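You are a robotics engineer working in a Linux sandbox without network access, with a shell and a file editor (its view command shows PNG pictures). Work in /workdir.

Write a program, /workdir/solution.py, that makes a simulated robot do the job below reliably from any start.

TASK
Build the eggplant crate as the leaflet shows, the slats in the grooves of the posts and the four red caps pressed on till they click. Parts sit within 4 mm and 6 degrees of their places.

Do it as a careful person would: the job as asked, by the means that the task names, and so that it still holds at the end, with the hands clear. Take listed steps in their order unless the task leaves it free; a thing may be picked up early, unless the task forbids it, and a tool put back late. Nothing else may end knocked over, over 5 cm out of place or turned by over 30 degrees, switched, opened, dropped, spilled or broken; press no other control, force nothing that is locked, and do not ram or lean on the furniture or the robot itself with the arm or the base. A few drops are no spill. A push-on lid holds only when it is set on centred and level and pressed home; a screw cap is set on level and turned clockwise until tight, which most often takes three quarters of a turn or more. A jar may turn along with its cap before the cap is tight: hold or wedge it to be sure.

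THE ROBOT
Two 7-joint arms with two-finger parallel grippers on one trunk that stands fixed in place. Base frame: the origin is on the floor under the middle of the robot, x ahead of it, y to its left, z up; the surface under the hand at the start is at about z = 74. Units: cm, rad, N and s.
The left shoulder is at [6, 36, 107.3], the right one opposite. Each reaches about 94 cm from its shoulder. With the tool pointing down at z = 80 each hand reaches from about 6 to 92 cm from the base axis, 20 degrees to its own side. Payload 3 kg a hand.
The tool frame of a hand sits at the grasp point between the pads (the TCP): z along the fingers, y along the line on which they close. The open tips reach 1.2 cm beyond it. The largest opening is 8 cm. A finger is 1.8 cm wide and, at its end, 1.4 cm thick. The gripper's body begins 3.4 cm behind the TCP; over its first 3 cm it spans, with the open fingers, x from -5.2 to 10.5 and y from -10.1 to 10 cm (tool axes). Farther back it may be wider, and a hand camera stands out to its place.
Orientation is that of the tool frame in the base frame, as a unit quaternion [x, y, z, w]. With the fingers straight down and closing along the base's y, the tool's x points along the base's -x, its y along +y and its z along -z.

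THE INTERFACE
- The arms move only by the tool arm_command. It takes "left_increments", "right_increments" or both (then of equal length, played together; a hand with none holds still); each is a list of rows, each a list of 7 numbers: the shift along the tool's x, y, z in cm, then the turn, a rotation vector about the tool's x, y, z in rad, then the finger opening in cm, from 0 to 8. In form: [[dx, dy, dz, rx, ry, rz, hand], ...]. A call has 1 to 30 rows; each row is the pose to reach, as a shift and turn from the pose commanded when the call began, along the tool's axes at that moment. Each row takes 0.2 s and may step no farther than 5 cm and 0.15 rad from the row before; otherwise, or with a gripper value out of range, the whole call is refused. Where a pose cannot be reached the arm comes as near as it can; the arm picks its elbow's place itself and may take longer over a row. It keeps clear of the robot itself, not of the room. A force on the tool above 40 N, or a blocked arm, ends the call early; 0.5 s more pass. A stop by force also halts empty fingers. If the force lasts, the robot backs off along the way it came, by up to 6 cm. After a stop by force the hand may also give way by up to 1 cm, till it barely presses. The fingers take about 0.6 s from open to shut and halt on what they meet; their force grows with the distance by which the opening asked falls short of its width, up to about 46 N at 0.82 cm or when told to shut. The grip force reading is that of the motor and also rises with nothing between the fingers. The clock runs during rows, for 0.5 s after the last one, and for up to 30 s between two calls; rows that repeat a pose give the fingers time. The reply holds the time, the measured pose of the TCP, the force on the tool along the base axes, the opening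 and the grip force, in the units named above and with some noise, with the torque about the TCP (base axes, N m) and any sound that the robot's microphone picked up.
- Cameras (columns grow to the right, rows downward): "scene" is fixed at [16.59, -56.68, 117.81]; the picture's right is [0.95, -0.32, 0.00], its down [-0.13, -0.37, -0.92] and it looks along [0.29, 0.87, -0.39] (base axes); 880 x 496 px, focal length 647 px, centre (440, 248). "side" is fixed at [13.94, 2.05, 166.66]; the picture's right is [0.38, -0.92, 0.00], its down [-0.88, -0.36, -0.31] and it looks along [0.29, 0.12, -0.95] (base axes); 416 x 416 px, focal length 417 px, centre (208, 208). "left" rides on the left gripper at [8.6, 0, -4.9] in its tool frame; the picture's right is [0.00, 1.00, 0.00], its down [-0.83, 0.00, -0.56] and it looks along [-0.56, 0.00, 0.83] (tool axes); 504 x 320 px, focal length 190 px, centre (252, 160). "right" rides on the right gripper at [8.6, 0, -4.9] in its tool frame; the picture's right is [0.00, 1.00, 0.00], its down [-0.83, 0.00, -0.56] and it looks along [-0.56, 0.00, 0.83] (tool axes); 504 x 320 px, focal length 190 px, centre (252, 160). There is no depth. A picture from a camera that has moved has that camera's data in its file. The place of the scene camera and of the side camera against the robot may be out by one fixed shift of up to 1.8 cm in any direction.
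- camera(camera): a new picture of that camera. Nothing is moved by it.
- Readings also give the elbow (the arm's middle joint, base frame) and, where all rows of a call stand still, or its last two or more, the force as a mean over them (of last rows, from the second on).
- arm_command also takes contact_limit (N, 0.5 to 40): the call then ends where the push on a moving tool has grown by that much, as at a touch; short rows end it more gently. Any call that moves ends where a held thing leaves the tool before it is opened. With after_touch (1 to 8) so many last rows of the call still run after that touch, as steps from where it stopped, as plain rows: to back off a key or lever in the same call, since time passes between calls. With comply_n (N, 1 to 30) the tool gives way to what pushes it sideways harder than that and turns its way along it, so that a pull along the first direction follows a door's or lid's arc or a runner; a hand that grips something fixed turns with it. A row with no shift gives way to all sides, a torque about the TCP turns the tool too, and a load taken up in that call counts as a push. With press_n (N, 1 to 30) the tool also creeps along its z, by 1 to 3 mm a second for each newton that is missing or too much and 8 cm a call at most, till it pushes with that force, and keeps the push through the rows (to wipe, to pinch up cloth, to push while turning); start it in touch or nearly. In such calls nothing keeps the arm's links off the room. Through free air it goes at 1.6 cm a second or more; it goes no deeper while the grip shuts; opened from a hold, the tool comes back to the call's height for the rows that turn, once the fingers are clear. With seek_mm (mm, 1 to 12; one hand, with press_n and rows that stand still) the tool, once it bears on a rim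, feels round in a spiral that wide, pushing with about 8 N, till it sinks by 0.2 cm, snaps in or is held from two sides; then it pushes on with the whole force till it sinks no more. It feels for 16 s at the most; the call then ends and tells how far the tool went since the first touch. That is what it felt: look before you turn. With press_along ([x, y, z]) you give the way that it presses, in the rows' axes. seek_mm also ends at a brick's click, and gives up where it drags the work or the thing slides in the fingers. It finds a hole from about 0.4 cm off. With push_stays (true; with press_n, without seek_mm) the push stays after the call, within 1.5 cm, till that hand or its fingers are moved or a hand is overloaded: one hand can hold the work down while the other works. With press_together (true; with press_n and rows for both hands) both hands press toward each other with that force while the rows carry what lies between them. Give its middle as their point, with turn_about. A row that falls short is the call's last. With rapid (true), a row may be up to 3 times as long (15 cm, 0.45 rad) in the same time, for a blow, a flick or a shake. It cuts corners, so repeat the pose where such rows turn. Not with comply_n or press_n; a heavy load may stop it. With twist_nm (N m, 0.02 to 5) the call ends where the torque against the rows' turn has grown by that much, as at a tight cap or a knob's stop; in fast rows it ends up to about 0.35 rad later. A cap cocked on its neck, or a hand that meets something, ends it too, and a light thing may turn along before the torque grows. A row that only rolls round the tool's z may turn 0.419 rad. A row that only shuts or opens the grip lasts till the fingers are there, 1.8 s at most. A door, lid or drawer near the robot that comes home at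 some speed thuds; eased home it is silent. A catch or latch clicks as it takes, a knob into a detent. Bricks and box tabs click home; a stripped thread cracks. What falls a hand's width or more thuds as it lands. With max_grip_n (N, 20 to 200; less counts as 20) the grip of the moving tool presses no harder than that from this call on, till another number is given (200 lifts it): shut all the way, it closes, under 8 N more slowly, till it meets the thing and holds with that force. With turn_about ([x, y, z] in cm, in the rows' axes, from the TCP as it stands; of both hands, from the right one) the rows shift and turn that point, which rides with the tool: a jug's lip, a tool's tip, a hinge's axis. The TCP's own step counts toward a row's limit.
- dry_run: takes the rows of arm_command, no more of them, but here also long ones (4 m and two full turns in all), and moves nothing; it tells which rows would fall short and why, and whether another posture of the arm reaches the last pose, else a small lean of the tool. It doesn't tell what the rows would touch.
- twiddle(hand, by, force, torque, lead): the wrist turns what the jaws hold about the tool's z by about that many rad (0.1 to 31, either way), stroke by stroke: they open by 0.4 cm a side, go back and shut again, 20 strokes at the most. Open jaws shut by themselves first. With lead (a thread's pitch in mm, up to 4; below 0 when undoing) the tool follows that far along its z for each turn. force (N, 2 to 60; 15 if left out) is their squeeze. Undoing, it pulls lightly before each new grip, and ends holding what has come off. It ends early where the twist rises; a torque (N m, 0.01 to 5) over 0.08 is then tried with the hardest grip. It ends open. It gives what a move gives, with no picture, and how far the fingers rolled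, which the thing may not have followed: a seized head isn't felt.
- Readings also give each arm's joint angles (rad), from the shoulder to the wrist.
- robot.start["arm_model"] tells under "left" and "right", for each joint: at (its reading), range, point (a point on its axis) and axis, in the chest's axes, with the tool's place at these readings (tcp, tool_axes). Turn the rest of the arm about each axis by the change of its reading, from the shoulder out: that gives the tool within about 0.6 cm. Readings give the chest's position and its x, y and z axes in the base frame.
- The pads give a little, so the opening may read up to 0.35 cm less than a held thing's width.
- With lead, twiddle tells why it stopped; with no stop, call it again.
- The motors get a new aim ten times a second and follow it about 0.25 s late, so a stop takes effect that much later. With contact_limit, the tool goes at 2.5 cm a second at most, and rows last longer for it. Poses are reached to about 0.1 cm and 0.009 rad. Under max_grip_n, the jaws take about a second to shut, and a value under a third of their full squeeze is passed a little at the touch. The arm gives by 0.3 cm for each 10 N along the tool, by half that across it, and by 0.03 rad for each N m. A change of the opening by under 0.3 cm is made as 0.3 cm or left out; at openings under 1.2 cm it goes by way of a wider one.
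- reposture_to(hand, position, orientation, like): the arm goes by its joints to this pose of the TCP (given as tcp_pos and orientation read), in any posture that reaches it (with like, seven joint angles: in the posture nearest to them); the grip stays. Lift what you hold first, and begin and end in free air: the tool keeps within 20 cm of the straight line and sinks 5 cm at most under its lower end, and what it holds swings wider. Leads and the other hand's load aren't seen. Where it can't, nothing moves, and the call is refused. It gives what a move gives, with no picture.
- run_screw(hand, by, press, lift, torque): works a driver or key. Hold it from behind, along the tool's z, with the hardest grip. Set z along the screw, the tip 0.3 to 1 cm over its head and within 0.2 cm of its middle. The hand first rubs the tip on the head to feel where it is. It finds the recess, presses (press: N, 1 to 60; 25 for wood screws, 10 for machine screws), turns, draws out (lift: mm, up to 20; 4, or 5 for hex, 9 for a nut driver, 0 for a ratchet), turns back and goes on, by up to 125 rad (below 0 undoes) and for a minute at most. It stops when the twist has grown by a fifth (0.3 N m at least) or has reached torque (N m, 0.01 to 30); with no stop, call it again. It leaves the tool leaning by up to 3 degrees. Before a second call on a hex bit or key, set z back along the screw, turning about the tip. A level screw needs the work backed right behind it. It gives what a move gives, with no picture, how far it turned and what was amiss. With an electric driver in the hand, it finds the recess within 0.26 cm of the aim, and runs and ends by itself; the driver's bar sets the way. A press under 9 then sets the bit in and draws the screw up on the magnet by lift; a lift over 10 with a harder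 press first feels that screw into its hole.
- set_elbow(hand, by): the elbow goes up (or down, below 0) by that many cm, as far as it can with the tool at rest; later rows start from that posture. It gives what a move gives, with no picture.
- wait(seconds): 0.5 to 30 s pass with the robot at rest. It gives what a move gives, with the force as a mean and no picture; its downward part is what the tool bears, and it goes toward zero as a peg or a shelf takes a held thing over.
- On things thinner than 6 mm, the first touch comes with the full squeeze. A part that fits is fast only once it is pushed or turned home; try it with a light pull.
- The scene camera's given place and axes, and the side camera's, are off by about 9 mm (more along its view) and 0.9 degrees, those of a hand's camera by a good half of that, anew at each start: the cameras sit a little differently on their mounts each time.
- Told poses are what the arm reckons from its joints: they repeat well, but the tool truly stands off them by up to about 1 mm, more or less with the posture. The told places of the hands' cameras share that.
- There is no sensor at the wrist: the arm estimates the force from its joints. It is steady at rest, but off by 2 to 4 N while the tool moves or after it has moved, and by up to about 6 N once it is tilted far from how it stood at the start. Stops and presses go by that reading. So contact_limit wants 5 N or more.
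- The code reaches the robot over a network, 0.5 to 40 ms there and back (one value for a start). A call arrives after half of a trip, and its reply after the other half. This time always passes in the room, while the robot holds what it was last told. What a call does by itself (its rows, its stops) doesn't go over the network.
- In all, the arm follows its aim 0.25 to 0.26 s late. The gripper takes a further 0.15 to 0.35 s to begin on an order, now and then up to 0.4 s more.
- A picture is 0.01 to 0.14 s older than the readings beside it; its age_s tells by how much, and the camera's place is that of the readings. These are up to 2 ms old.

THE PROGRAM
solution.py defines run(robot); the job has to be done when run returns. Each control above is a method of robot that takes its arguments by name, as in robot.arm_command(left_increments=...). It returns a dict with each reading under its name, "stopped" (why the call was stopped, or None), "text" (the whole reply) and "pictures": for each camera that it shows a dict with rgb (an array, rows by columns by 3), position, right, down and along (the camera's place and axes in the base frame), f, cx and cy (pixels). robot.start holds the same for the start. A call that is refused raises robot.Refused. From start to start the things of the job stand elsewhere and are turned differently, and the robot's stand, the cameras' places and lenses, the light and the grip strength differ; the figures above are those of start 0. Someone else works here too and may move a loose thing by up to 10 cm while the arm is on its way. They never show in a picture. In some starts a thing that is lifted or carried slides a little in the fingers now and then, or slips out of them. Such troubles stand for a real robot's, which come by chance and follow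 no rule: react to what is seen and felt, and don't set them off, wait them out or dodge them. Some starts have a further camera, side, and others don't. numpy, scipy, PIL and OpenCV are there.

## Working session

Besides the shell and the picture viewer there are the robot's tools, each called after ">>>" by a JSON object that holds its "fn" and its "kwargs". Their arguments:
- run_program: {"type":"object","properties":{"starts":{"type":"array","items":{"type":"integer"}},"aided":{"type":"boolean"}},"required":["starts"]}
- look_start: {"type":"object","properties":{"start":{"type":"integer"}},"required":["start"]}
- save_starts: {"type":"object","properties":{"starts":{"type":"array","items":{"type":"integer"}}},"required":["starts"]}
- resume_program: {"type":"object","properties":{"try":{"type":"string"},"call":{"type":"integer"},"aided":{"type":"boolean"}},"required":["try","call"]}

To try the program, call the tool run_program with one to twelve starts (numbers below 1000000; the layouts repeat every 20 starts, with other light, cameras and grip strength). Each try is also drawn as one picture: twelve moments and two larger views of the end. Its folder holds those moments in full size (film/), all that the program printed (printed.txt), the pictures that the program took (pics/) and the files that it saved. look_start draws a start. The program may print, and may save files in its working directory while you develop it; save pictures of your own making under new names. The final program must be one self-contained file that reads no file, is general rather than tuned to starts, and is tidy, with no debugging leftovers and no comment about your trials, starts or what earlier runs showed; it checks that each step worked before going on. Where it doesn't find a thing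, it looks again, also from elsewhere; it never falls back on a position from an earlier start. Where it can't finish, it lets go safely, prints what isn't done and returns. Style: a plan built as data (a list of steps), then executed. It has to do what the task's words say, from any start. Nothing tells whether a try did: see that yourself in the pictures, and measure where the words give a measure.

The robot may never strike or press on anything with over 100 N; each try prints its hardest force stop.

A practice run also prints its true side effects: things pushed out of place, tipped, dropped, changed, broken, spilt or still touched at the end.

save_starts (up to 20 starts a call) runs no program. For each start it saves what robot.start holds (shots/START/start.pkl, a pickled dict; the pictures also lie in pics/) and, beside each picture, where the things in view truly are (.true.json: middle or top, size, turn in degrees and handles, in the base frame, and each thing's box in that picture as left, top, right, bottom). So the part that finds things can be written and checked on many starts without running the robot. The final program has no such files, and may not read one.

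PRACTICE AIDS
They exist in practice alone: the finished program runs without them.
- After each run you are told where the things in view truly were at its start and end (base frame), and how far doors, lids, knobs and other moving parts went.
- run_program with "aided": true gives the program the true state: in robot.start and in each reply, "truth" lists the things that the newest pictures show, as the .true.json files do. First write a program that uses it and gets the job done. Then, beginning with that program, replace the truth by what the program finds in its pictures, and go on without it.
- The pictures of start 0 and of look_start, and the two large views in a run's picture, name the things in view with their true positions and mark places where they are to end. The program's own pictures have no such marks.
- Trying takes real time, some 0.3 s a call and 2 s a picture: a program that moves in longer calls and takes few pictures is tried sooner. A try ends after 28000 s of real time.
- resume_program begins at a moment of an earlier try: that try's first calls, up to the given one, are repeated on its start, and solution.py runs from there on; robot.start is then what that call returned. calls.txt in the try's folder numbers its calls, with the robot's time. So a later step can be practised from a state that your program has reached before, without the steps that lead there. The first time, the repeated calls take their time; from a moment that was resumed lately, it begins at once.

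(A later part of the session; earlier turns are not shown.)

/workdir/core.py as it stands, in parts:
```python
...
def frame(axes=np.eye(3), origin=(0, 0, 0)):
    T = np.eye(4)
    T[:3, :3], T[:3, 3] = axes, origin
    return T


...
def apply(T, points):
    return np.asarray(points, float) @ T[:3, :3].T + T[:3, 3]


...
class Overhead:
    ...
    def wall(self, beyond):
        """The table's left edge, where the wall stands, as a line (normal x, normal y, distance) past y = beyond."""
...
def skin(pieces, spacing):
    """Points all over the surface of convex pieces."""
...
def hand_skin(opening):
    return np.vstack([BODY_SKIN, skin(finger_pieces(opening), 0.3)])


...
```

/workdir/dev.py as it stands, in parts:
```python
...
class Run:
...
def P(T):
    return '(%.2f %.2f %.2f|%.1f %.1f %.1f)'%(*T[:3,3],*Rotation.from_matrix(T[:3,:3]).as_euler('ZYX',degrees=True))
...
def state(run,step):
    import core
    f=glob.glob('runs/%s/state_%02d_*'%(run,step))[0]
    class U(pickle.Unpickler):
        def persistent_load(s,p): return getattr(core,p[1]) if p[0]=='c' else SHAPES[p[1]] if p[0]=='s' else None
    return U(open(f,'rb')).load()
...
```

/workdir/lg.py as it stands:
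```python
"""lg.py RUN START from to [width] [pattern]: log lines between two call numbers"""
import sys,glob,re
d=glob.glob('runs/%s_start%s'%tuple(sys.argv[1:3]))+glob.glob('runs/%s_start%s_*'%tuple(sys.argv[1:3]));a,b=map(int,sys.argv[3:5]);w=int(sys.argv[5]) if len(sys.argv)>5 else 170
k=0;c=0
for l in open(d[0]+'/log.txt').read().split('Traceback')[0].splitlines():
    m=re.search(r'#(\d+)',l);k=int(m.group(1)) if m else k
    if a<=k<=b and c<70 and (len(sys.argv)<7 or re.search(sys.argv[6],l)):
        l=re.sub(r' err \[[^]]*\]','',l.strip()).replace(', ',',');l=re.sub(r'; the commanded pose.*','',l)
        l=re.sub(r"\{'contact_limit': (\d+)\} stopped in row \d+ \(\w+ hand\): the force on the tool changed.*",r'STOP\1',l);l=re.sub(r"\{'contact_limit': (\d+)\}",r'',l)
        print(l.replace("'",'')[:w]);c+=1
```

```bash
cd /workdir && python lg.py 028 130 300 331 250 | head -40; grep -n "slide long rack" -A9 runs/028_start130/log.txt | grep "contact_limit" | cut -c1-330 | head -12; echo; python lg.py 028 119 822 834 200 | head -30
```

```text
#300 l (42.62 18.39 89.59|-86.7 15.0 -0.1) w 1.9 F [1.47,0.05,0.07] ey 32
fit #301 floor 9 v1 (49.04 14.71 73.96|-86.6 -0.0 0.0) d [0.00 -0.02 -0.02|0.0 0.0 -0.0] sup 0.88 2685
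fit #302 floor 9 v1 (49.04 14.71 73.96|-86.6 -0.0 0.0) d [-0.00 0.00 0.00|-0.0 -0.0 -0.0] sup 0.76 1015 lens [-0.88 0.65 0.05|0.2 0.4 -0.2]
best long slat (42.83 14.38 80.13|-86.6 -0.1 0.9) d [-0.02 -0.01 -0.03|0.8 -0.0 0.1] 0.91
best long slat (42.80 14.37 80.16|-86.6 -0.0 0.1) d [-0.01 -0.04 -0.00|0.1 -0.0 0.1] 0.88
== fit_part (long slat,1,1) #302 t 887
choose: none []
== shift_divider  (long slat,1,1)  #302 t 887
== shift_rack long rack  #302 t 887
== slide long rack  #302 t 887
#303 r (41.94 -41.98 106.06|49.8 -10.0 -0.2) w 8.01 F [1.42,0.88,-0.32] ey -27
#305 l (55.40 42.86 81.61|-81.3 20.1 0.2) w 2.99 F [0.79,-0.86,0.58] ey 35
fit #306 long rack 2 v1 (47.40 41.65 73.97|8.9 0.0 0.1) d [0.06 -0.00 -0.01|-0.0 0.0 -0.1] sup 0.90 1632
#307 l (55.40 42.80 80.00|-80.6 19.9 1.1) w 2.99 F [1.0,-0.5,-1.9] ey 35 STOP8
!! Trouble in slide the fingers met something beside the long rack
!! Trouble in shift_rack the fingers met something beside the long rack
!! Trouble in fit_part the fingers met something beside the long rack
== recover #307 t 894
== take_stock #307 t 894
#308 l (55.42 42.80 85.98|-80.6 19.9 1.0) w 2.99 F [-0.32,-0.56,-0.11] ey 36
#310 l (52.07 38.81 93.40|-0.0 10.2 -0.1) w 7.98 F [1.3,1.18,0.84] ey 36
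#313 l (53.19 33.11 93.63|65.5 20.0 0.4) w 7.98 F [1.06,0.73,-0.07] ey 36
#316 l (52.48 40.77 93.04|-60.0 5.3 -0.2) w 7.98 F [-0.23,-0.95,0.48] ey 37
#319 l (55.95 41.59 93.38|-120.1 10.0 -0.2) w 7.98 F [-0.07,0.09,0.38] ey 37
#322 l (44.20 17.99 110.08|0.1 20.0 0.0) w 7.98 F [0.29,0.67,-1.24] ey 34
#325 l (60.19 18.04 110.00|-0.1 15.2 -0.1) w 7.98 F [-0.56,1.29,0.27] ey 32
best floor (49.05 14.73 73.97|-86.6 0.0 0.0) d [-0.02 0.01 0.01|0.0 0.0 -0.0] 0.89
best long rack (47.38 41.65 73.97|9.0 0.0 0.1) d [-0.03 0.00 -0.00|0.0 -0.0 0.1] 0.93
best short rack (55.72 -9.13 73.98|31.1 -0.0 -0.0) d [-0.07 0.19 0.00|-0.0 0.0 -0.7] 0.92
best post rack (36.89 15.29 73.96|-0.1 -0.1 0.0) d [0.04 -0.06 0.00|0.0 0.0 0.2] 0.94
best long slat (42.76 14.37 80.23|-86.7 0.0 -1.2) d [0.02 -0.05 0.06|-1.3 0.0 -0.1] 0.87
best long slat (55.24 15.12 75.79|-86.9 -0.1 0.5) d [-0.00 0.03 0.02|0.5 -0.2 -0.1] 0.95
best short slat (48.51 24.25 75.77|3.3 0.1 -0.2) d [0.01 -0.02 -0.01|-0.2 0.1 0.2] 0.94
best short slat (49.57 5.28 75.79|3.1 -0.0 -0.8) d [-0.01 0.02 0.02|-0.8 -0.0 0.4] 0.93
best short slat (57.50 -12.12 74.83|30.7 -0.0 -1.7) d [-0.00 -0.07 0.05|-1.2 0.0 -0.6] 0.97
best long slat (46.59 46.70 74.78|9.0 -0.1 0.7) d [0.00 0.03 0.01|0.4 -0.2 -0.0] 0.92
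best divider (59.26 -14.96 74.74|31.3 -0.0 -0.7) d [0.02 -0.01 -0.04|-0.5 -0.1 0.3] 0.89
best short slat (55.69 -9.06 74.84|31.0 0.1 0.1) d [0.01 0.06 0.07|0.1 0.1 -0.1] 0.96
best cap (27.44 5.73 74.27|73.1 -2.8 -6.6) d [0.03 -0.00 0.01|0.2 0.3 0.3] 0.93
best cap (26.88 13.91 74.25|44.1 -5.1 -2.7) d [0.01 0.04 0.03|-0.2 0.4 0.1] 0.90
343-  #307 l (55.40 42.80 80.00|-80.6 19.9 1.1) err [0.02, -0.09, 3.65] w 2.99 F [1.0, -0.5, -1.9] ey 35 {'contact_limit': 8} stopped in row 4 (left hand): the force on the tool changed by as much as was asked; the commanded pose now lies on the row's line, as far along as the tool got
380-  #330 l (55.38 42.88 79.29|-80.7 19.9 0.3) err [-0.01, -0.02, 2.85] w 2.99 F [0.3, 0.1, 0.8] ey 37 {'contact_limit': 8} stopped in row 6 (left hand): the force on the tool changed by as much as was asked; the commanded pose now lies on the row's line, as far along as the tool got
417-  #353 l (55.47 42.88 79.06|-80.9 20.1 0.1) err [0.12, 0.04, 2.64] w 2.99 F [0.7, 0.4, -0.2] ey 38 {'contact_limit': 8} stopped in row 7 (left hand): the force on the tool changed by as much as was asked; the commanded pose now lies on the row's line, as far along as the tool got
456-  #378 l (55.44 42.80 78.74|-81.0 20.0 0.0) err [0.07, -0.02, 2.26] w 3.02 F [-0.3, 0.1, 0.2] ey 32 {'contact_limit': 8} stopped in row 7 (left hand): the force on the tool changed by as much as was asked; the commanded pose now lies on the row's line, as far along as the tool got
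493-  #401 l (55.52 42.84 78.72|-81.0 19.7 -0.0) err [0.02, 0.06, 2.29] w 3.04 F [0.0, 0.2, -0.9] ey 34 {'contact_limit': 8} stopped in row 8 (left hand): the force on the tool changed by as much as was asked; the commanded pose now lies on the row's line, as far along as the tool got
530-  #424 l (55.40 42.79 78.18|-81.2 19.9 0.1) err [-0.06, -0.07, 1.77] w 2.96 F [0.6, -0.8, 0.2] ey 36 {'contact_limit': 8} stopped in row 9 (left hand): the force on the tool changed by as much as was asked; the commanded pose now lies on the row's line, as far along as the tool got
567-  #447 l (55.45 42.87 78.03|-81.1 20.0 0.0) err [0.04, 0.06, 1.53] w 3.04 F [0.6, 0.9, 0.0] ey 38 {'contact_limit': 8} stopped in row 8 (left hand): the force on the tool changed by as much as was asked; the commanded pose now lies on the row's line, as far along as the tool got
606-  #473 l (55.44 42.89 77.58|-81.1 20.1 0.2) err [0.19, 0.0, 1.1] w 3.02 F [0.9, -0.8, 0.3] ey 31 {'contact_limit': 8} stopped in row 10 (left hand): the force on the tool changed by as much as was asked; the commanded pose now lies on the row's line, as far along as the tool got
643-  #496 l (55.44 42.91 77.31|-80.9 20.0 0.2) err [0.02, -0.01, 0.84] w 2.94 F [0.4, -0.1, -0.2] ey 34 {'contact_limit': 8} stopped in row 10 (left hand): the force on the tool changed by as much as was asked; the commanded pose now lies on the row's line, as far along as the tool got
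680-  #519 l (55.33 42.82 76.47|-81.1 20.0 -0.2) err [-0.07, -0.08, 0.02] w 3.04 F [0.13, 1.2, 0.77] ey 36 {'contact_limit': 8} 
682-  #521 l (55.35 37.87 76.46|-81.1 20.0 0.0) err [-0.05, -0.07, 0.01] w 0.94 F [0.34, -1.27, -0.21] ey 34 {'contact_limit': 15} 
801-  #617 l (55.34 37.93 76.48|-81.4 20.4 -0.1) err [-0.02, -0.1, -0.01] w 2.99 F [-0.2, 0.22, 2.23] ey 33 {'contact_limit': 8} 

#823 l (53.01 17.97 103.93|-45.4 9.9 -0.0) w 2.39 F [-0.88,0.28,-0.19] ey 33
#824 swing left 1 [-1.7,0.0,2.1] -> [-2.3,0.0,2.6] ey 33
#825 l (52.99 17.99 103.94|-45.0 10.2 0.1) w 2.39 F [0.53,0.07,-0.85] ey 33
#826 swing left 1 [-2.3,0.0,2.6] -> [-1.2,0.2,1.6] ey 38
#828 l (48.53 -17.37 87.02|-8.3 4.9 0.5) w 2.39 F [0.13,-0.17,-0.83] ey 23
fit #829 short rack 2 v1 (54.14 -11.39 73.98|-8.8 -0.2 0.0) d [-0.02 0.01 0.00|-0.0 -0.0 -0.2] sup 0.79 1099
best divider (48.64 -17.43 74.73|-8.9 -0.1 -0.0) d [0.03 0.04 0.00|-0.1 0.2 -0.5] 0.85
#830 l (48.65 -17.35 82.24|-8.8 4.9 -0.0) w 2.39 F [-0.8,0.88,-0.67] ey 22 
#831 l (48.66 -17.35 82.22|-8.8 4.9 -0.0) w 0.68 F [-0.87,1.38,1.53] ey 22  stopped in row 1 (left hand): the force on the tool passed its limit at 40 N (the readings are from after the stop)
#832 l (48.62 -17.33 84.74|-8.8 4.9 -0.0) w 0.68 F [-0.69,0.14,-1.26] ey 23
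#834 l (48.61 -17.33 86.02|-8.8 4.9 -0.0) w 0.68 F [-0.41,-0.11,-0.63] ey 23
```

```bash
cd /workdir && cat t59.py | head -12; python t59.py 028_start130 306,329,518,311 "(0,0,504,320)" 2>&1 | tail -3; ls runs/028_start130/film | head -20; grep -n "^307\|^330\|^ *307" runs/028_start130/calls.txt | cut -c1-200
```

```text
import sys
from dev import *
r=Run(sys.argv[1]);ims=[]
for k in map(int,sys.argv[2].split(',')):
    v=r.view(k)
    crop=eval(sys.argv[3]) if len(sys.argv)>3 else None
    z=2 if crop is None else 3
    im=overlay(v,v.things if len(sys.argv)>4 else [],z,crop)
    cv2.putText(im,str(k),(5,20),0,0.7,(255,255,0),2)
    ims.append(im)
save(tile(ims,2))
00_0s.png
01_50s.png
02_121s.png
03_175s.png
04_226s.png
05_324s.png
06_412s.png
07_572s.png
08_712s.png
09_980s.png
10_1156s.png
11_1311s.png
307:307 555.0 s arm_command
330:330 596.5 s arm_command
```

View /workdir/runs/028_start130/film.png

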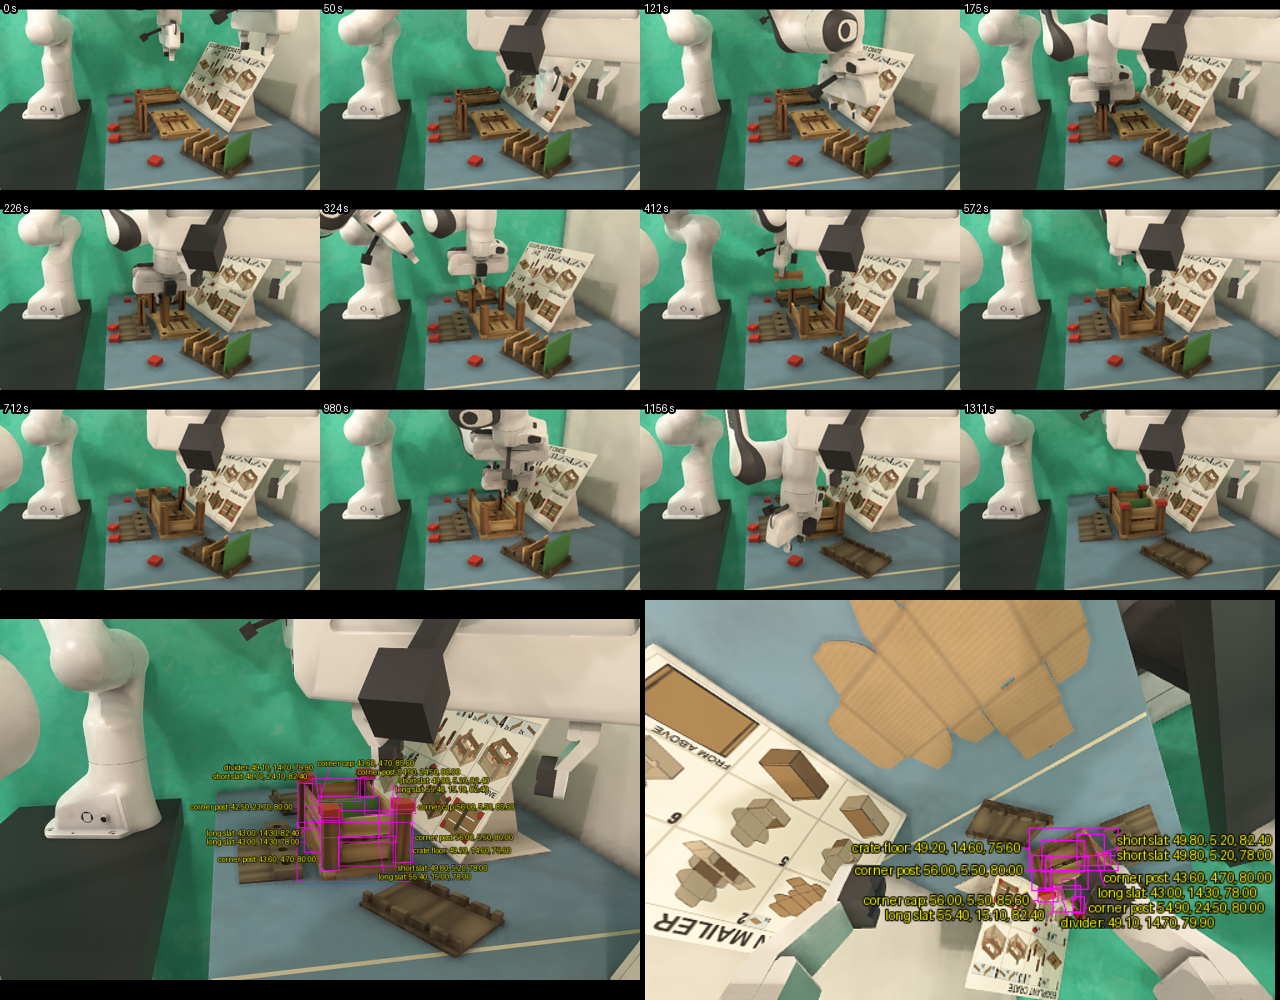

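```bash
cd /workdir && cat > t71.py <<'E'
from dev import *
r=Run('028_start130');j=state('028_start130',10);print('wall',j.wall,P(j.fixtures['leaflet'].pose))
for k in (305,307,328,330,353,378,401,424,447,473,496,517,519,521):
    n,kw,rep=r.tape[k-1]
    if n!='arm_command': print(k,n);continue
    T=frame(Rotation.from_quat(rep['left_orientation']).as_matrix(),rep['left_tcp_pos']);pts=apply(T,hand_skin(3.0))
    lf=cKDTree(apply(j.fixtures['leaflet'].pose,skin(j.fixtures['leaflet'].shape.pieces,0.5)))
    print(k,T[:3,3].round(2),'wall gap %.2f'%(j.wall[2]-pts[:,:2]@j.wall[:2]).min(),'leaflet %.1f'%lf.query(pts)[0].min(),rep['left_ft_force'],rep['left_wrist_torque'],rep.get('left_mean force'))
print(r.tape[306][2]['text'][:900])
print(np.round(r.tape[306][1]['left_increments'],2)[:6])
E
python t71.py 2>&1 | tail -50 | cut -c1-260; grep -n "HAND_BODY" -A12 parts/b_kit.py | head -40
```

```text
wall [-1.66533454e-16  1.00000000e+00  5.32080933e+01] (64.97 10.15 73.97|9.1 1.3 -0.0)
305 [55.4  42.86 81.61] wall gap 2.30 leaflet 7.0 [0.7, -0.9, 0.6] [0.19, 0.17, 0.3] [0.79, -0.86, 0.58]
307 [55.4 42.8 80. ] wall gap 2.36 leaflet 6.6 [1.0, -0.5, -1.9] [0.11, 0.15, 0.2] None
328 [55.42 42.85 81.5 ] wall gap 2.26 leaflet 6.9 [0.0, -0.5, 0.0] [0.28, 0.12, 0.27] [-0.07, -0.47, -0.17]
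330 [55.38 42.88 79.29] wall gap 2.26 leaflet 6.4 [0.3, 0.1, 0.8] [0.15, 0.04, 0.25] None
353 [55.47 42.88 79.06] wall gap 2.28 leaflet 6.3 [0.7, 0.4, -0.2] [0.03, 0.2, 0.28] None
378 [55.44 42.8  78.74] wall gap 2.34 leaflet 6.2 [-0.3, 0.1, 0.2] [0.06, 0.04, 0.26] None
401 [55.52 42.84 78.72] wall gap 2.25 leaflet 6.2 [0.0, 0.2, -0.9] [0.16, -0.01, 0.17] None
424 [55.4  42.79 78.18] wall gap 2.34 leaflet 6.0 [0.6, -0.8, 0.2] [0.07, 0.18, 0.19] None
447 [55.45 42.87 78.03] wall gap 2.28 leaflet 6.0 [0.6, 0.9, 0.0] [-0.08, 0.23, 0.53] None
473 [55.44 42.89 77.58] wall gap 2.27 leaflet 6.0 [0.9, -0.8, 0.3] [0.25, 0.0, 0.46] None
496 [55.44 42.91 77.31] wall gap 2.24 leaflet 6.0 [0.4, -0.1, -0.2] [0.19, 0.14, 0.24] None
517 [55.38 42.86 81.46] wall gap 2.28 leaflet 6.9 [1.2, -0.5, 0.0] [0.17, 0.22, 0.24] [1.22, -0.18, 0.02]
519 [55.33 42.82 76.47] wall gap 2.32 leaflet 5.8 [0.1, 1.2, 0.5] [0.01, 0.12, 0.23] [0.13, 1.2, 0.77]
521 [55.35 37.87 76.46] wall gap 7.28 leaflet 1.9 [0.4, -1.5, -0.3] [0.17, 0.04, 0.1] [0.34, -1.27, -0.21]
clock: 555.0
left_tcp_pos: [55.4, 42.8, 80.0]
left_orientation: [0.638, 0.75, 0.119, -0.126]
left_ft_force: [1.0, -0.5, -1.9]
left_wrist_torque: [0.11, 0.15, 0.2]
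left_grip_width: 2.99
left_gripper_force: 0.0
left_joint angles: [0.136, 0.408, -0.222, 2.342, -0.583, 0.485, -0.948]
left_elbow: [25.99, 35.1, 133.11]
right_tcp_pos: [41.94, -41.98, 106.05]
right_orientation: [-0.419, 0.904, 0.035, 0.08]
right_ft_force: [1.0, 1.0, -0.4]
right_wrist_torque: [0.09, -0.08, -0.04]
right_grip_width: 8.01
right_gripper_force: 0.1
right_joint angles: [-0.574, -0.644, 0.328, 2.695, 0.417, 1.03, -1.377]
right_elbow: [-3.31, -26.89, 137.28]
left joints allow a turn about the tool's z of: [2.967, -4.189]
chest position: [-0.02, 0.0, 107.29]
chest axes: [[1.0, 0.0, 0.0002], [0.0, 1.0, 0.0], [-0.0002, 0.0, 1.0]]
stopped in row 4 (left hand): the force on the tool changed by as much as was asked; the comman
[[-0.25  0.01  0.67  0.   -0.   -0.    3.  ]
 [-0.5   0.02  1.33  0.   -0.   -0.    3.  ]
 [-0.75  0.03  2.    0.01 -0.   -0.    3.  ]
 [-0.75  0.03  2.    0.01 -0.   -0.    3.  ]
 [-0.9   0.03  2.4   0.01 -0.   -0.    3.  ]
 [-1.05  0.03  2.8   0.01 -0.   -0.    3.  ]]
110:HAND_BODY = [
111-    loft((-3.4, -1.7, 1.7, -9.4, 9.4), (-4.5, -2.0, 2.0, -10.3, 10.1), (-9.0, -3.2, 3.2, -10.3, 10.2), (-12.5, -3.2, 3.2, -9.5, 10.2)),
112-    box(-5.25, -2.0, -1.7, 1.7, -8.2, -4.5),                                            # box on its back
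113-    np.array([(x, y, z) for x, z in ((9.25, -4.8), (11.1, -7.2), (9.2, -8.6), (7.4, -6.1)) for y in (-1.25, 1.25)]),    # camera
114-    np.array([(x, y, z) for x, z in ((2.5, -9.0), (8.0, -6.7), (8.4, -7.7), (2.9, -10.0)) for y in (-0.5, 0.5)]),       # its stalk
115-    box(-6.0, 5.0, -9.3, 5.0, -16.0, -10.7), box(-6.0, 6.0, -6.0, 6.0, -27.0, -16.0),   # wrist
116-]
117-
118-
119-def finger_pieces(opening):
120-    half = opening / 2
121-    return [piece * (1, side, 1) for side in SIGNS for piece in (
122-        box(-0.9, 0.9, half, half + 1.4, -0.7, 1.2),
--
141:    return Shape(HAND_BODY + finger_pieces(opening), 3.0)
```

View /workdir/v/a.png

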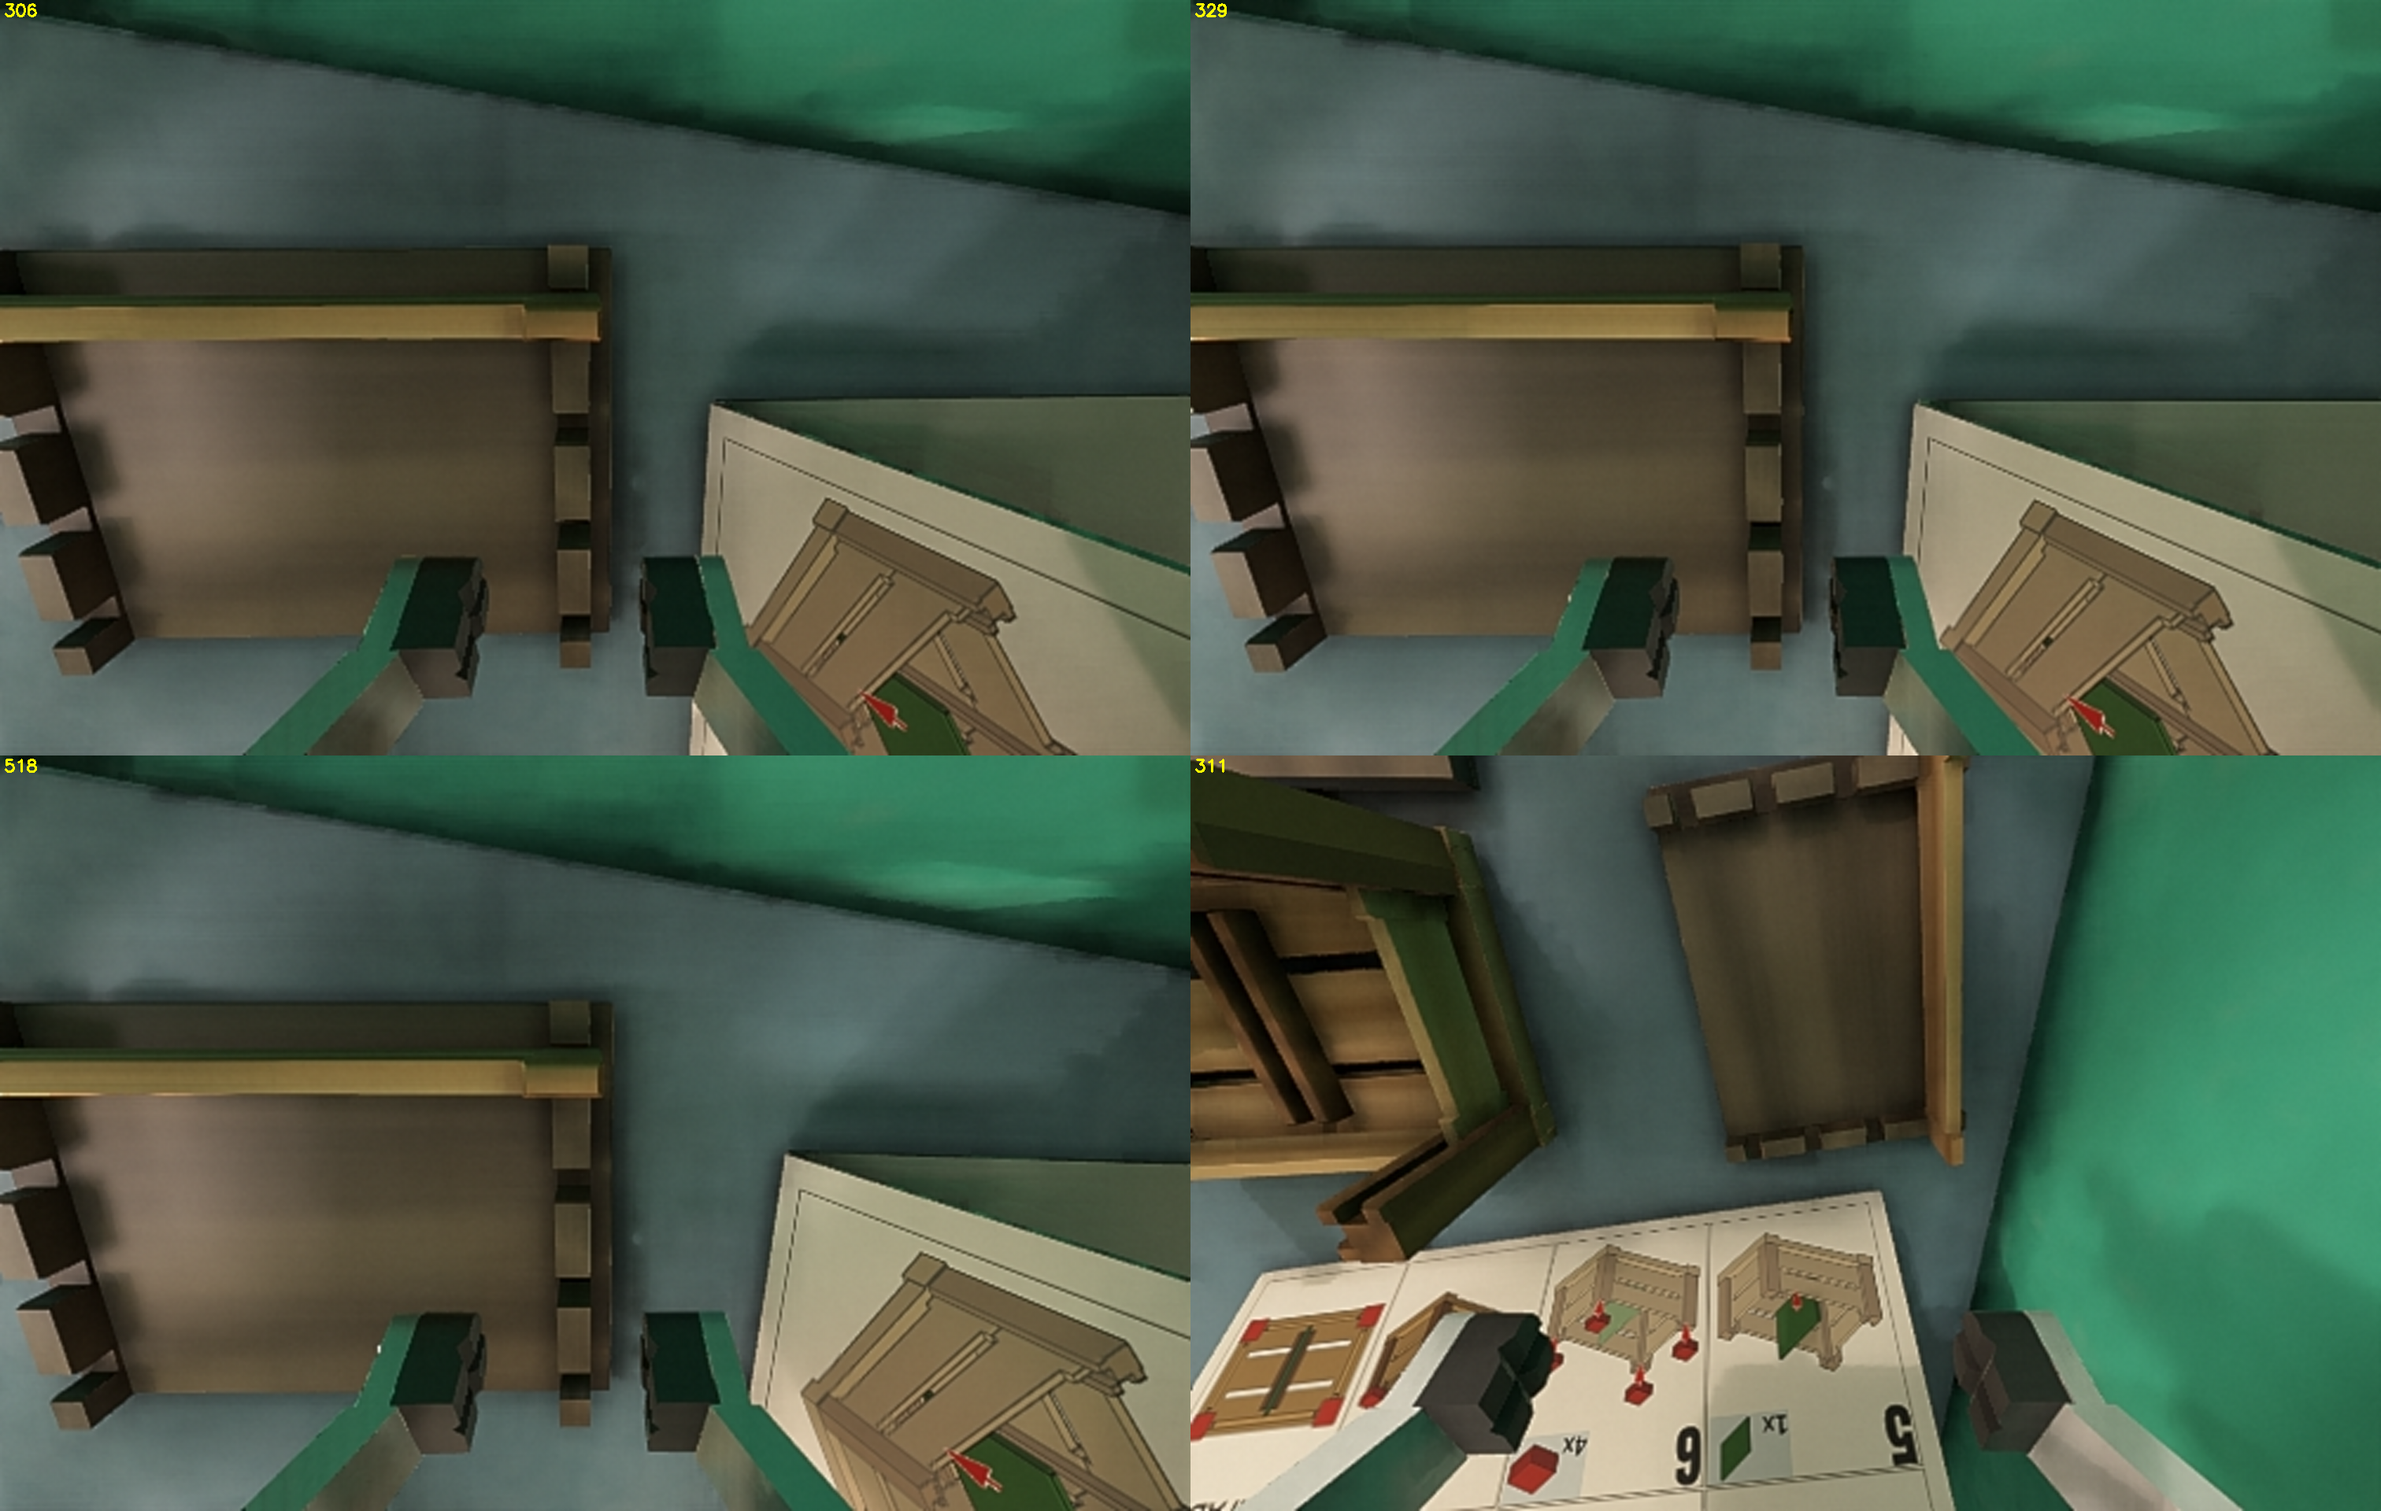

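View /workdir/runs/028_start130/film/08_712s.png

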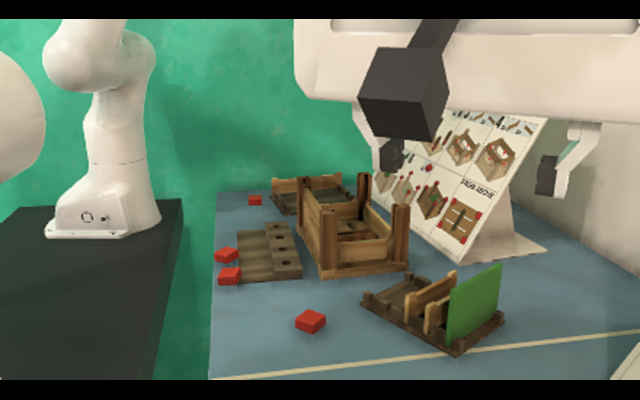

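```bash
cd /workdir && grep -n -i "leaflet" parts/[bcd]*.py | head -20; sed -n '/^class Overhead/,/^def /p' parts/d_search.py parts/c_vision.py | head -120
```

```text
parts/b_kit.py:79:    'leaflet': Shape([apply(shift(z=0.55) @ turn('y', 30), box(0, 0.15, -20.9, 20.9, 0, 30.3))], 0.5),
parts/c_vision.py:271:    'leaflet': [('paper', 0.6, 1, [(0, 1.0, -20.9, 20.9)]), ('table', 0.6, 0.7, [(-1.2, -0.2, -20.9, 20.9)]),
parts/d_search.py:53:    leaflet = [thing for thing in scenery if thing.kind == 'leaflet']
parts/d_search.py:54:    cloud = cloud[(depth_in(scenery, cloud[:, :3]) < -0.22) & ((depth_in(leaflet, cloud[:, :3]) < -0.7) | (cloud[:, 2] < TABLE + 0.8))]
class Overhead:
    """Views redrawn as seen from straight above, for searching the whole table."""
    CELL = 0.25

    def __init__(self, views, area=(15, 100, -30, 75)):
        self.views, self.colours, self.maps = views, [colours(view) for view in views], {}
        self.grid = np.dstack(np.meshgrid(np.arange(*area[:2], self.CELL), np.arange(*area[2:], self.CELL)))

    def map(self, material, height):
        if (material, height) not in self.maps:
            points, total, count = np.dstack([self.grid, np.full(self.grid.shape[:2], TABLE + height)]), 0, 1e-6
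            for view, colour in zip(self.views, self.colours):
                pixels = view.project(points)
                seen = view.shows(pixels) * (sample(view.mask(view.fingers), pixels) < 0.5)
                total, count = total + seen * sample(colour[material], pixels), count + seen
            self.maps[material, height] = (total / count).astype(np.float32)
        return self.maps[material, height]

    def wall(self, beyond):
        """The table's left edge, where the wall stands, as a line (normal x, normal y, distance) past y = beyond."""
        table, y, best = self.map('table', 0), self.grid[:, 0, 1], (0.0, np.array([0, 1.0, self.grid[-1, 0, 1]]))
        fall = np.maximum(np.roll(table, 2, axis=0) - np.roll(table, -2, axis=0), 0)[:, abs(self.grid[0, :, 0] - 60) < 22]
        for slope in np.arange(-0.2, 0.2, 0.005):
            shear = np.float32([[1, 0, 0], [-slope, 1, slope * fall.shape[1] / 2]])
            merit = cv2.warpAffine(fall, shear, fall.shape[::-1]).mean(1) * (y > beyond) * (y < y[-4])
            if merit.max() > best[0]:
                near = merit * (abs(y - y[merit.argmax()]) < 0.8)
                best = merit.max(), np.array([-slope, 1, near @ y / near.sum() - slope * 60]) / np.hypot(slope, 1)
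        return best[1]

    def near_edge(self):
        """The x at which the table begins."""
        share = self.map('table', 0)[abs(self.grid[:, 0, 1] - 20) < 30].mean(0)
        return self.grid[0, (np.roll(share, -3) - share)[:-3].argmax() + 3, 0]

    def search(self, look, allowed=True, count=3):
        """The likeliest places of a standing thing with this look, as (merit, pose)."""
        half = int(max(np.hypot(r[i], r[j]) for *_, rectangles in look for r in rectangles for i in (0, 1) for j in (2, 3)) / self.CELL) + 2
        kernels = {}
        for material, height, weight, rectangles in look:
            layer = np.zeros((2 * half + 1, 2 * half + 1), np.float32)
            for rectangle in rectangles:
                x0, x1, y0, y1 = np.round(np.array(rectangle) / self.CELL).astype(int) + half
                layer[min(y0, y1):max(y0, y1) + 1, min(x0, x1):max(x0, x1) + 1] = 1
            kernels[material, height] = kernels.get((material, height), 0) + weight * layer / layer.sum()
        best, best_yaw = np.full(self.grid.shape[:2], -1.0), np.zeros(self.grid.shape[:2])
        for yaw in range(0, 360, 3):
            turning = cv2.getRotationMatrix2D((half, half), -yaw, 1)
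            merit = sum(cv2.filter2D(self.map(*key), -1, cv2.warpAffine(kernel, turning, kernel.shape), borderType=cv2.BORDER_CONSTANT)
                        for key, kernel in kernels.items())
            best_yaw, best = np.where(merit > best, yaw, best_yaw), np.maximum(merit, best)
        best, found = np.where(allowed, best, -1), []
        for _ in range(count):
            cell = np.unravel_index(best.argmax(), best.shape)
            found.append((best[cell], upright(*self.grid[cell], TABLE, best_yaw[cell])))
            best[np.linalg.norm(self.grid - self.grid[cell], axis=2) < 2.5] = -1
        return found
```

```bash
cd /workdir && for f in runs/02[0-8]_*/log.txt; do s=$(echo $f | sed 's/.*start\([0-9]*\).*/\1/'); l=$(grep -m1 "fit .* leaflet" $f | sed 's/.*leaflet 1 v[0-9]* //'); [ -n "$l" ] && echo "$((s%20)) $(echo $f | cut -c6-18) $l"; done | sort -n | cut -c1-120 | awk '{k=$1; if (c[k]++<5) print}'
```

```text
0 020_start0/lo (69.10 12.29 74.12|-0.1 0.8 0.0) d [-0.15 0.54 0.12|0.0 0.8 -0.1] sup 0.78 2009 
0 026_start80/l (68.22 14.04 74.04|-0.3 -0.6 -0.0) d [-0.03 0.54 0.04|-0.0 -0.6 -0.3] sup 0.98 2024 
0 027_start100/ (68.20 14.04 74.00|-0.3 -0.6 -0.0) d [0.70 0.29 -0.00|-0.0 -0.6 -0.3] sup 0.95 1968 
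1 020_start41/l (66.66 25.31 74.02|15.7 -0.2 0.0) d [-0.07 0.08 0.02|0.0 -0.2 0.7] sup 0.97 2324 
1 022_start61/l (66.71 25.32 73.95|15.7 -0.4 -0.0) d [0.76 0.12 -0.05|-0.0 -0.4 0.7] sup 0.93 2363 
1 027_start101/ (66.79 24.93 73.95|15.5 2.5 0.0) d [-0.03 0.71 -0.05|0.0 2.5 0.5] sup 0.89 2418 
2 020_start2/lo (70.26 21.74 73.94|9.6 -0.9 -0.0) d [0.54 0.16 -0.06|-0.0 -0.9 0.6] sup 0.95 2369 
2 026_start82/l (70.16 21.64 73.98|9.5 -0.5 -0.0) d [0.25 0.60 -0.02|-0.0 -0.5 0.5] sup 0.97 2340 
2 027_start102/ (70.33 20.92 74.00|9.6 1.7 0.0) d [-0.22 -0.30 0.00|0.0 1.7 0.6] sup 0.92 2340 
3 020_start3/lo (69.58 7.33 73.97|4.4 1.6 -0.0) d [-0.22 -0.40 -0.03|0.0 1.6 -1.6] sup 0.92 2825 
3 026_start83/l (69.45 7.39 73.99|4.2 -0.4 -0.0) d [-0.04 0.14 -0.01|-0.0 -0.4 1.2] sup 0.97 2814 
3 027_start103/ (69.51 7.28 74.04|4.3 -0.7 -0.0) d [0.22 -0.74 0.04|-0.0 -0.7 1.3] sup 0.98 2770 
3 028_start123/ (69.66 7.41 73.93|3.7 -0.6 -0.1) d [-0.10 -0.09 -0.07|-0.1 -0.6 0.7] sup 0.86 2745 
4 020_start4/lo (67.99 8.45 74.03|-0.8 -0.4 -0.0) d [0.49 0.20 0.03|-0.0 -0.4 -0.8] sup 0.94 2339 
4 026_start84/l (68.09 8.21 74.02|-0.8 -0.5 -0.0) d [0.34 -0.29 0.02|-0.0 -0.5 -0.8] sup 0.96 2353 
4 027_start104/ (69.14 7.53 74.10|-0.6 0.0 0.0) d [-0.11 0.03 0.10|0.0 0.0 -0.6] sup 0.87 2251 
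5 020_start45/l (66.14 22.82 74.01|5.5 -0.3 -0.0) d [-0.13 -0.17 0.01|-0.0 -0.3 -0.5] sup 0.97 2398 
5 022_start65/l (66.65 23.70 73.98|3.5 1.6 0.0) d [-0.10 -0.04 -0.02|0.0 1.6 0.5] sup 0.67 2631 
5 026_start85/l (66.46 21.92 73.92|5.5 -1.2 -0.0) d [0.47 0.12 -0.08|-0.0 -1.2 -0.5] sup 0.81 2630 
5 027_start105/ (66.24 22.93 74.01|5.5 -0.3 0.0) d [-0.46 0.48 0.01|0.0 -0.3 -0.5] sup 0.95 2563 
5 028_start125/ (66.17 22.94 74.01|5.5 -0.2 0.0) d [0.47 0.39 0.01|0.0 -0.2 -0.5] sup 0.97 2546 
6 020_start46/l (67.83 14.93 73.97|-11.4 -0.3 0.0) d [0.58 0.02 -0.03|0.0 -0.3 -2.4] sup 0.95 2353 
6 022_start66/l (68.00 14.55 73.95|-11.6 0.8 0.0) d [0.19 0.34 -0.05|0.0 0.8 0.4] sup 0.95 2258 
6 026_start86/l (67.87 14.08 73.97|-11.5 -0.5 -0.0) d [0.59 0.20 -0.03|-0.0 -0.5 0.5] sup 0.81 2323 
6 027_start106/ (68.16 15.70 74.02|-11.5 -0.0 -0.0) d [-0.07 -0.07 0.02|-0.0 -0.0 0.5] sup 0.93 2397 
7 022_start67/l (67.81 11.08 73.92|-7.1 1.9 -0.0) d [-0.25 0.56 -0.08|0.0 1.9 -1.1] sup 0.90 2336 
7 026_start87/l (67.84 11.99 74.00|-7.0 -0.3 0.0) d [0.07 0.25 0.00|0.0 -0.3 -1.0] sup 0.94 2371 
7 027_start107/ (67.80 11.87 74.06|-7.1 -0.3 0.0) d [0.26 0.40 0.06|0.0 -0.3 -1.1] sup 0.98 2338 
7 028_start127/ (67.87 11.10 73.95|-7.0 1.7 -0.0) d [0.30 0.64 -0.05|-0.0 1.7 -1.0] sup 0.86 2279 
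8 022_start68/l (88.59 7.49 74.00|12.2 -0.1 0.0) d [-0.07 -0.76 0.00|0.0 -0.1 0.2] sup 0.99 1835 
8 027_start108/ (88.37 8.96 74.00|12.2 0.0 -0.0) d [0.06 -0.31 -0.00|-0.0 0.0 0.2] sup 0.88 1762 
9 022_start69/l (82.49 30.96 74.03|6.6 -1.3 -0.0) d [0.93 -0.65 0.03|0.0 -1.3 0.6] sup 0.98 2036 
9 027_start109/ (82.30 30.88 74.01|6.5 -0.6 0.0) d [1.06 0.02 0.01|0.0 -0.6 0.5] sup 0.99 2270 
10 022_start70/l (63.55 24.51 74.12|9.3 -0.4 0.0) d [0.01 -0.25 0.12|0.0 -0.4 0.3] sup 0.77 2926 
10 027_start110/ (62.78 24.61 73.86|9.3 -0.8 0.0) d [0.51 -0.22 -0.14|0.0 -0.8 0.3] sup 0.94 3010 
10 028_start130/ (64.97 10.15 73.97|9.1 1.3 -0.0) d [-0.09 0.93 -0.03|0.0 1.3 -2.9] sup 0.63 2243 
11 020_start51/l (82.52 22.59 74.01|-8.1 -0.0 0.0) d [-0.16 -0.44 0.01|0.0 -0.0 0.9] sup 0.96 2291 
11 022_start71/l (82.50 22.55 73.97|-8.1 -0.0 0.0) d [0.03 -0.20 -0.03|0.0 -0.0 0.9] sup 0.95 2214 
11 026_start91/l (82.52 21.84 73.97|-8.1 1.7 -0.0) d [-0.09 1.08 -0.03|0.0 1.7 -2.1] sup 0.84 2349 
11 027_start111/ (83.28 22.40 74.15|-8.7 -0.5 -0.1) d [0.01 0.16 0.15|-0.1 -0.5 0.3] sup 0.90 2172 
12 020_start12/l (67.94 12.34 73.91|15.3 -1.1 -0.0) d [0.01 -0.68 -0.09|-0.0 -1.1 0.3] sup 0.65 1876 
12 026_start92/l (67.85 12.16 74.01|16.0 -0.7 -0.0) d [-0.06 -0.60 0.01|-0.0 -0.7 1.0] sup 0.99 1957 
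12 028_start112/ (68.58 11.77 74.01|15.4 -0.1 0.0) d [0.01 -0.24 0.01|0.0 -0.1 0.4] sup 0.80 1926 
13 020_start13/l (82.06 19.10 73.91|-5.9 -0.2 -0.0) d [0.32 -0.12 -0.09|-0.0 -0.2 0.1] sup 0.82 1857 
13 026_start93/l (81.15 18.89 74.04|-5.9 -1.0 0.0) d [0.60 0.46 0.04|0.0 -1.0 0.1] sup 0.97 1850 
13 028_start113/ (81.23 18.73 74.02|-5.9 -0.1 0.0) d [-0.34 0.69 0.02|0.0 -0.1 0.1] sup 0.95 1855 
14 022_start74/l (80.49 21.67 74.00|17.7 -0.5 -0.0) d [-0.43 -0.47 0.00|-0.0 -0.5 -0.3] sup 0.96 2085 
14 028_start114/ (80.40 21.62 73.97|17.6 -0.1 0.0) d [0.10 0.62 -0.03|0.0 -0.1 -0.4] sup 0.98 2117 
15 020_start15/l (78.03 35.83 73.99|-15.7 1.7 -0.0) d [-0.23 0.02 -0.01|-0.0 1.7 -0.7] sup 0.93 2219 
15 026_start95/l (78.29 34.92 73.93|-14.8 0.3 -0.0) d [0.06 -0.07 -0.07|-0.0 0.3 0.2] sup 0.70 2269 
15 028_start115/ (78.15 35.01 73.98|-14.3 0.3 0.0) d [-0.03 -0.26 -0.02|0.0 0.3 0.7] sup 0.70 2150 
16 022_start76/l (81.76 17.72 73.99|8.5 -0.1 0.0) d [0.42 -0.60 -0.01|0.0 -0.1 -0.5] sup 0.94 1765 
16 028_start116/ (81.69 17.65 73.99|8.5 -0.7 0.0) d [0.25 0.36 -0.01|0.0 -0.7 -0.5] sup 0.98 1742 
17 022_start77/l (74.43 20.06 74.01|2.3 -0.3 0.0) d [-0.06 0.06 0.01|0.0 -0.3 -0.7] sup 0.89 2071 
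17 028_start117/ (74.48 19.64 74.05|2.2 -1.2 0.0) d [0.97 -0.16 0.05|-0.0 -1.2 -0.8] sup 0.90 2058 
18 020_start18/l (78.53 19.59 74.04|-2.4 1.6 -0.0) d [0.05 -0.41 0.04|-0.0 1.6 0.6] sup 0.68 2325 
18 026_start98/l (77.78 18.99 74.03|-2.5 -0.9 -0.0) d [0.27 0.26 0.03|-0.0 -0.9 0.5] sup 0.97 2358 
18 028_start118/ (78.42 19.66 73.98|0.0 0.0 -0.0) d [-0.08 -0.09 -0.02|-0.0 0.0 0.0] sup 0.52 2305 
19 022_start79/l (73.02 16.63 74.03|-10.3 -0.5 0.0) d [-0.25 0.10 0.03|0.0 -0.5 -1.3] sup 0.97 2385 
19 028_start119/ (73.00 16.63 74.01|-10.4 -0.6 0.0) d [0.93 0.54 0.01|-0.0 -0.6 -1.4] sup 0.97 2285 
```

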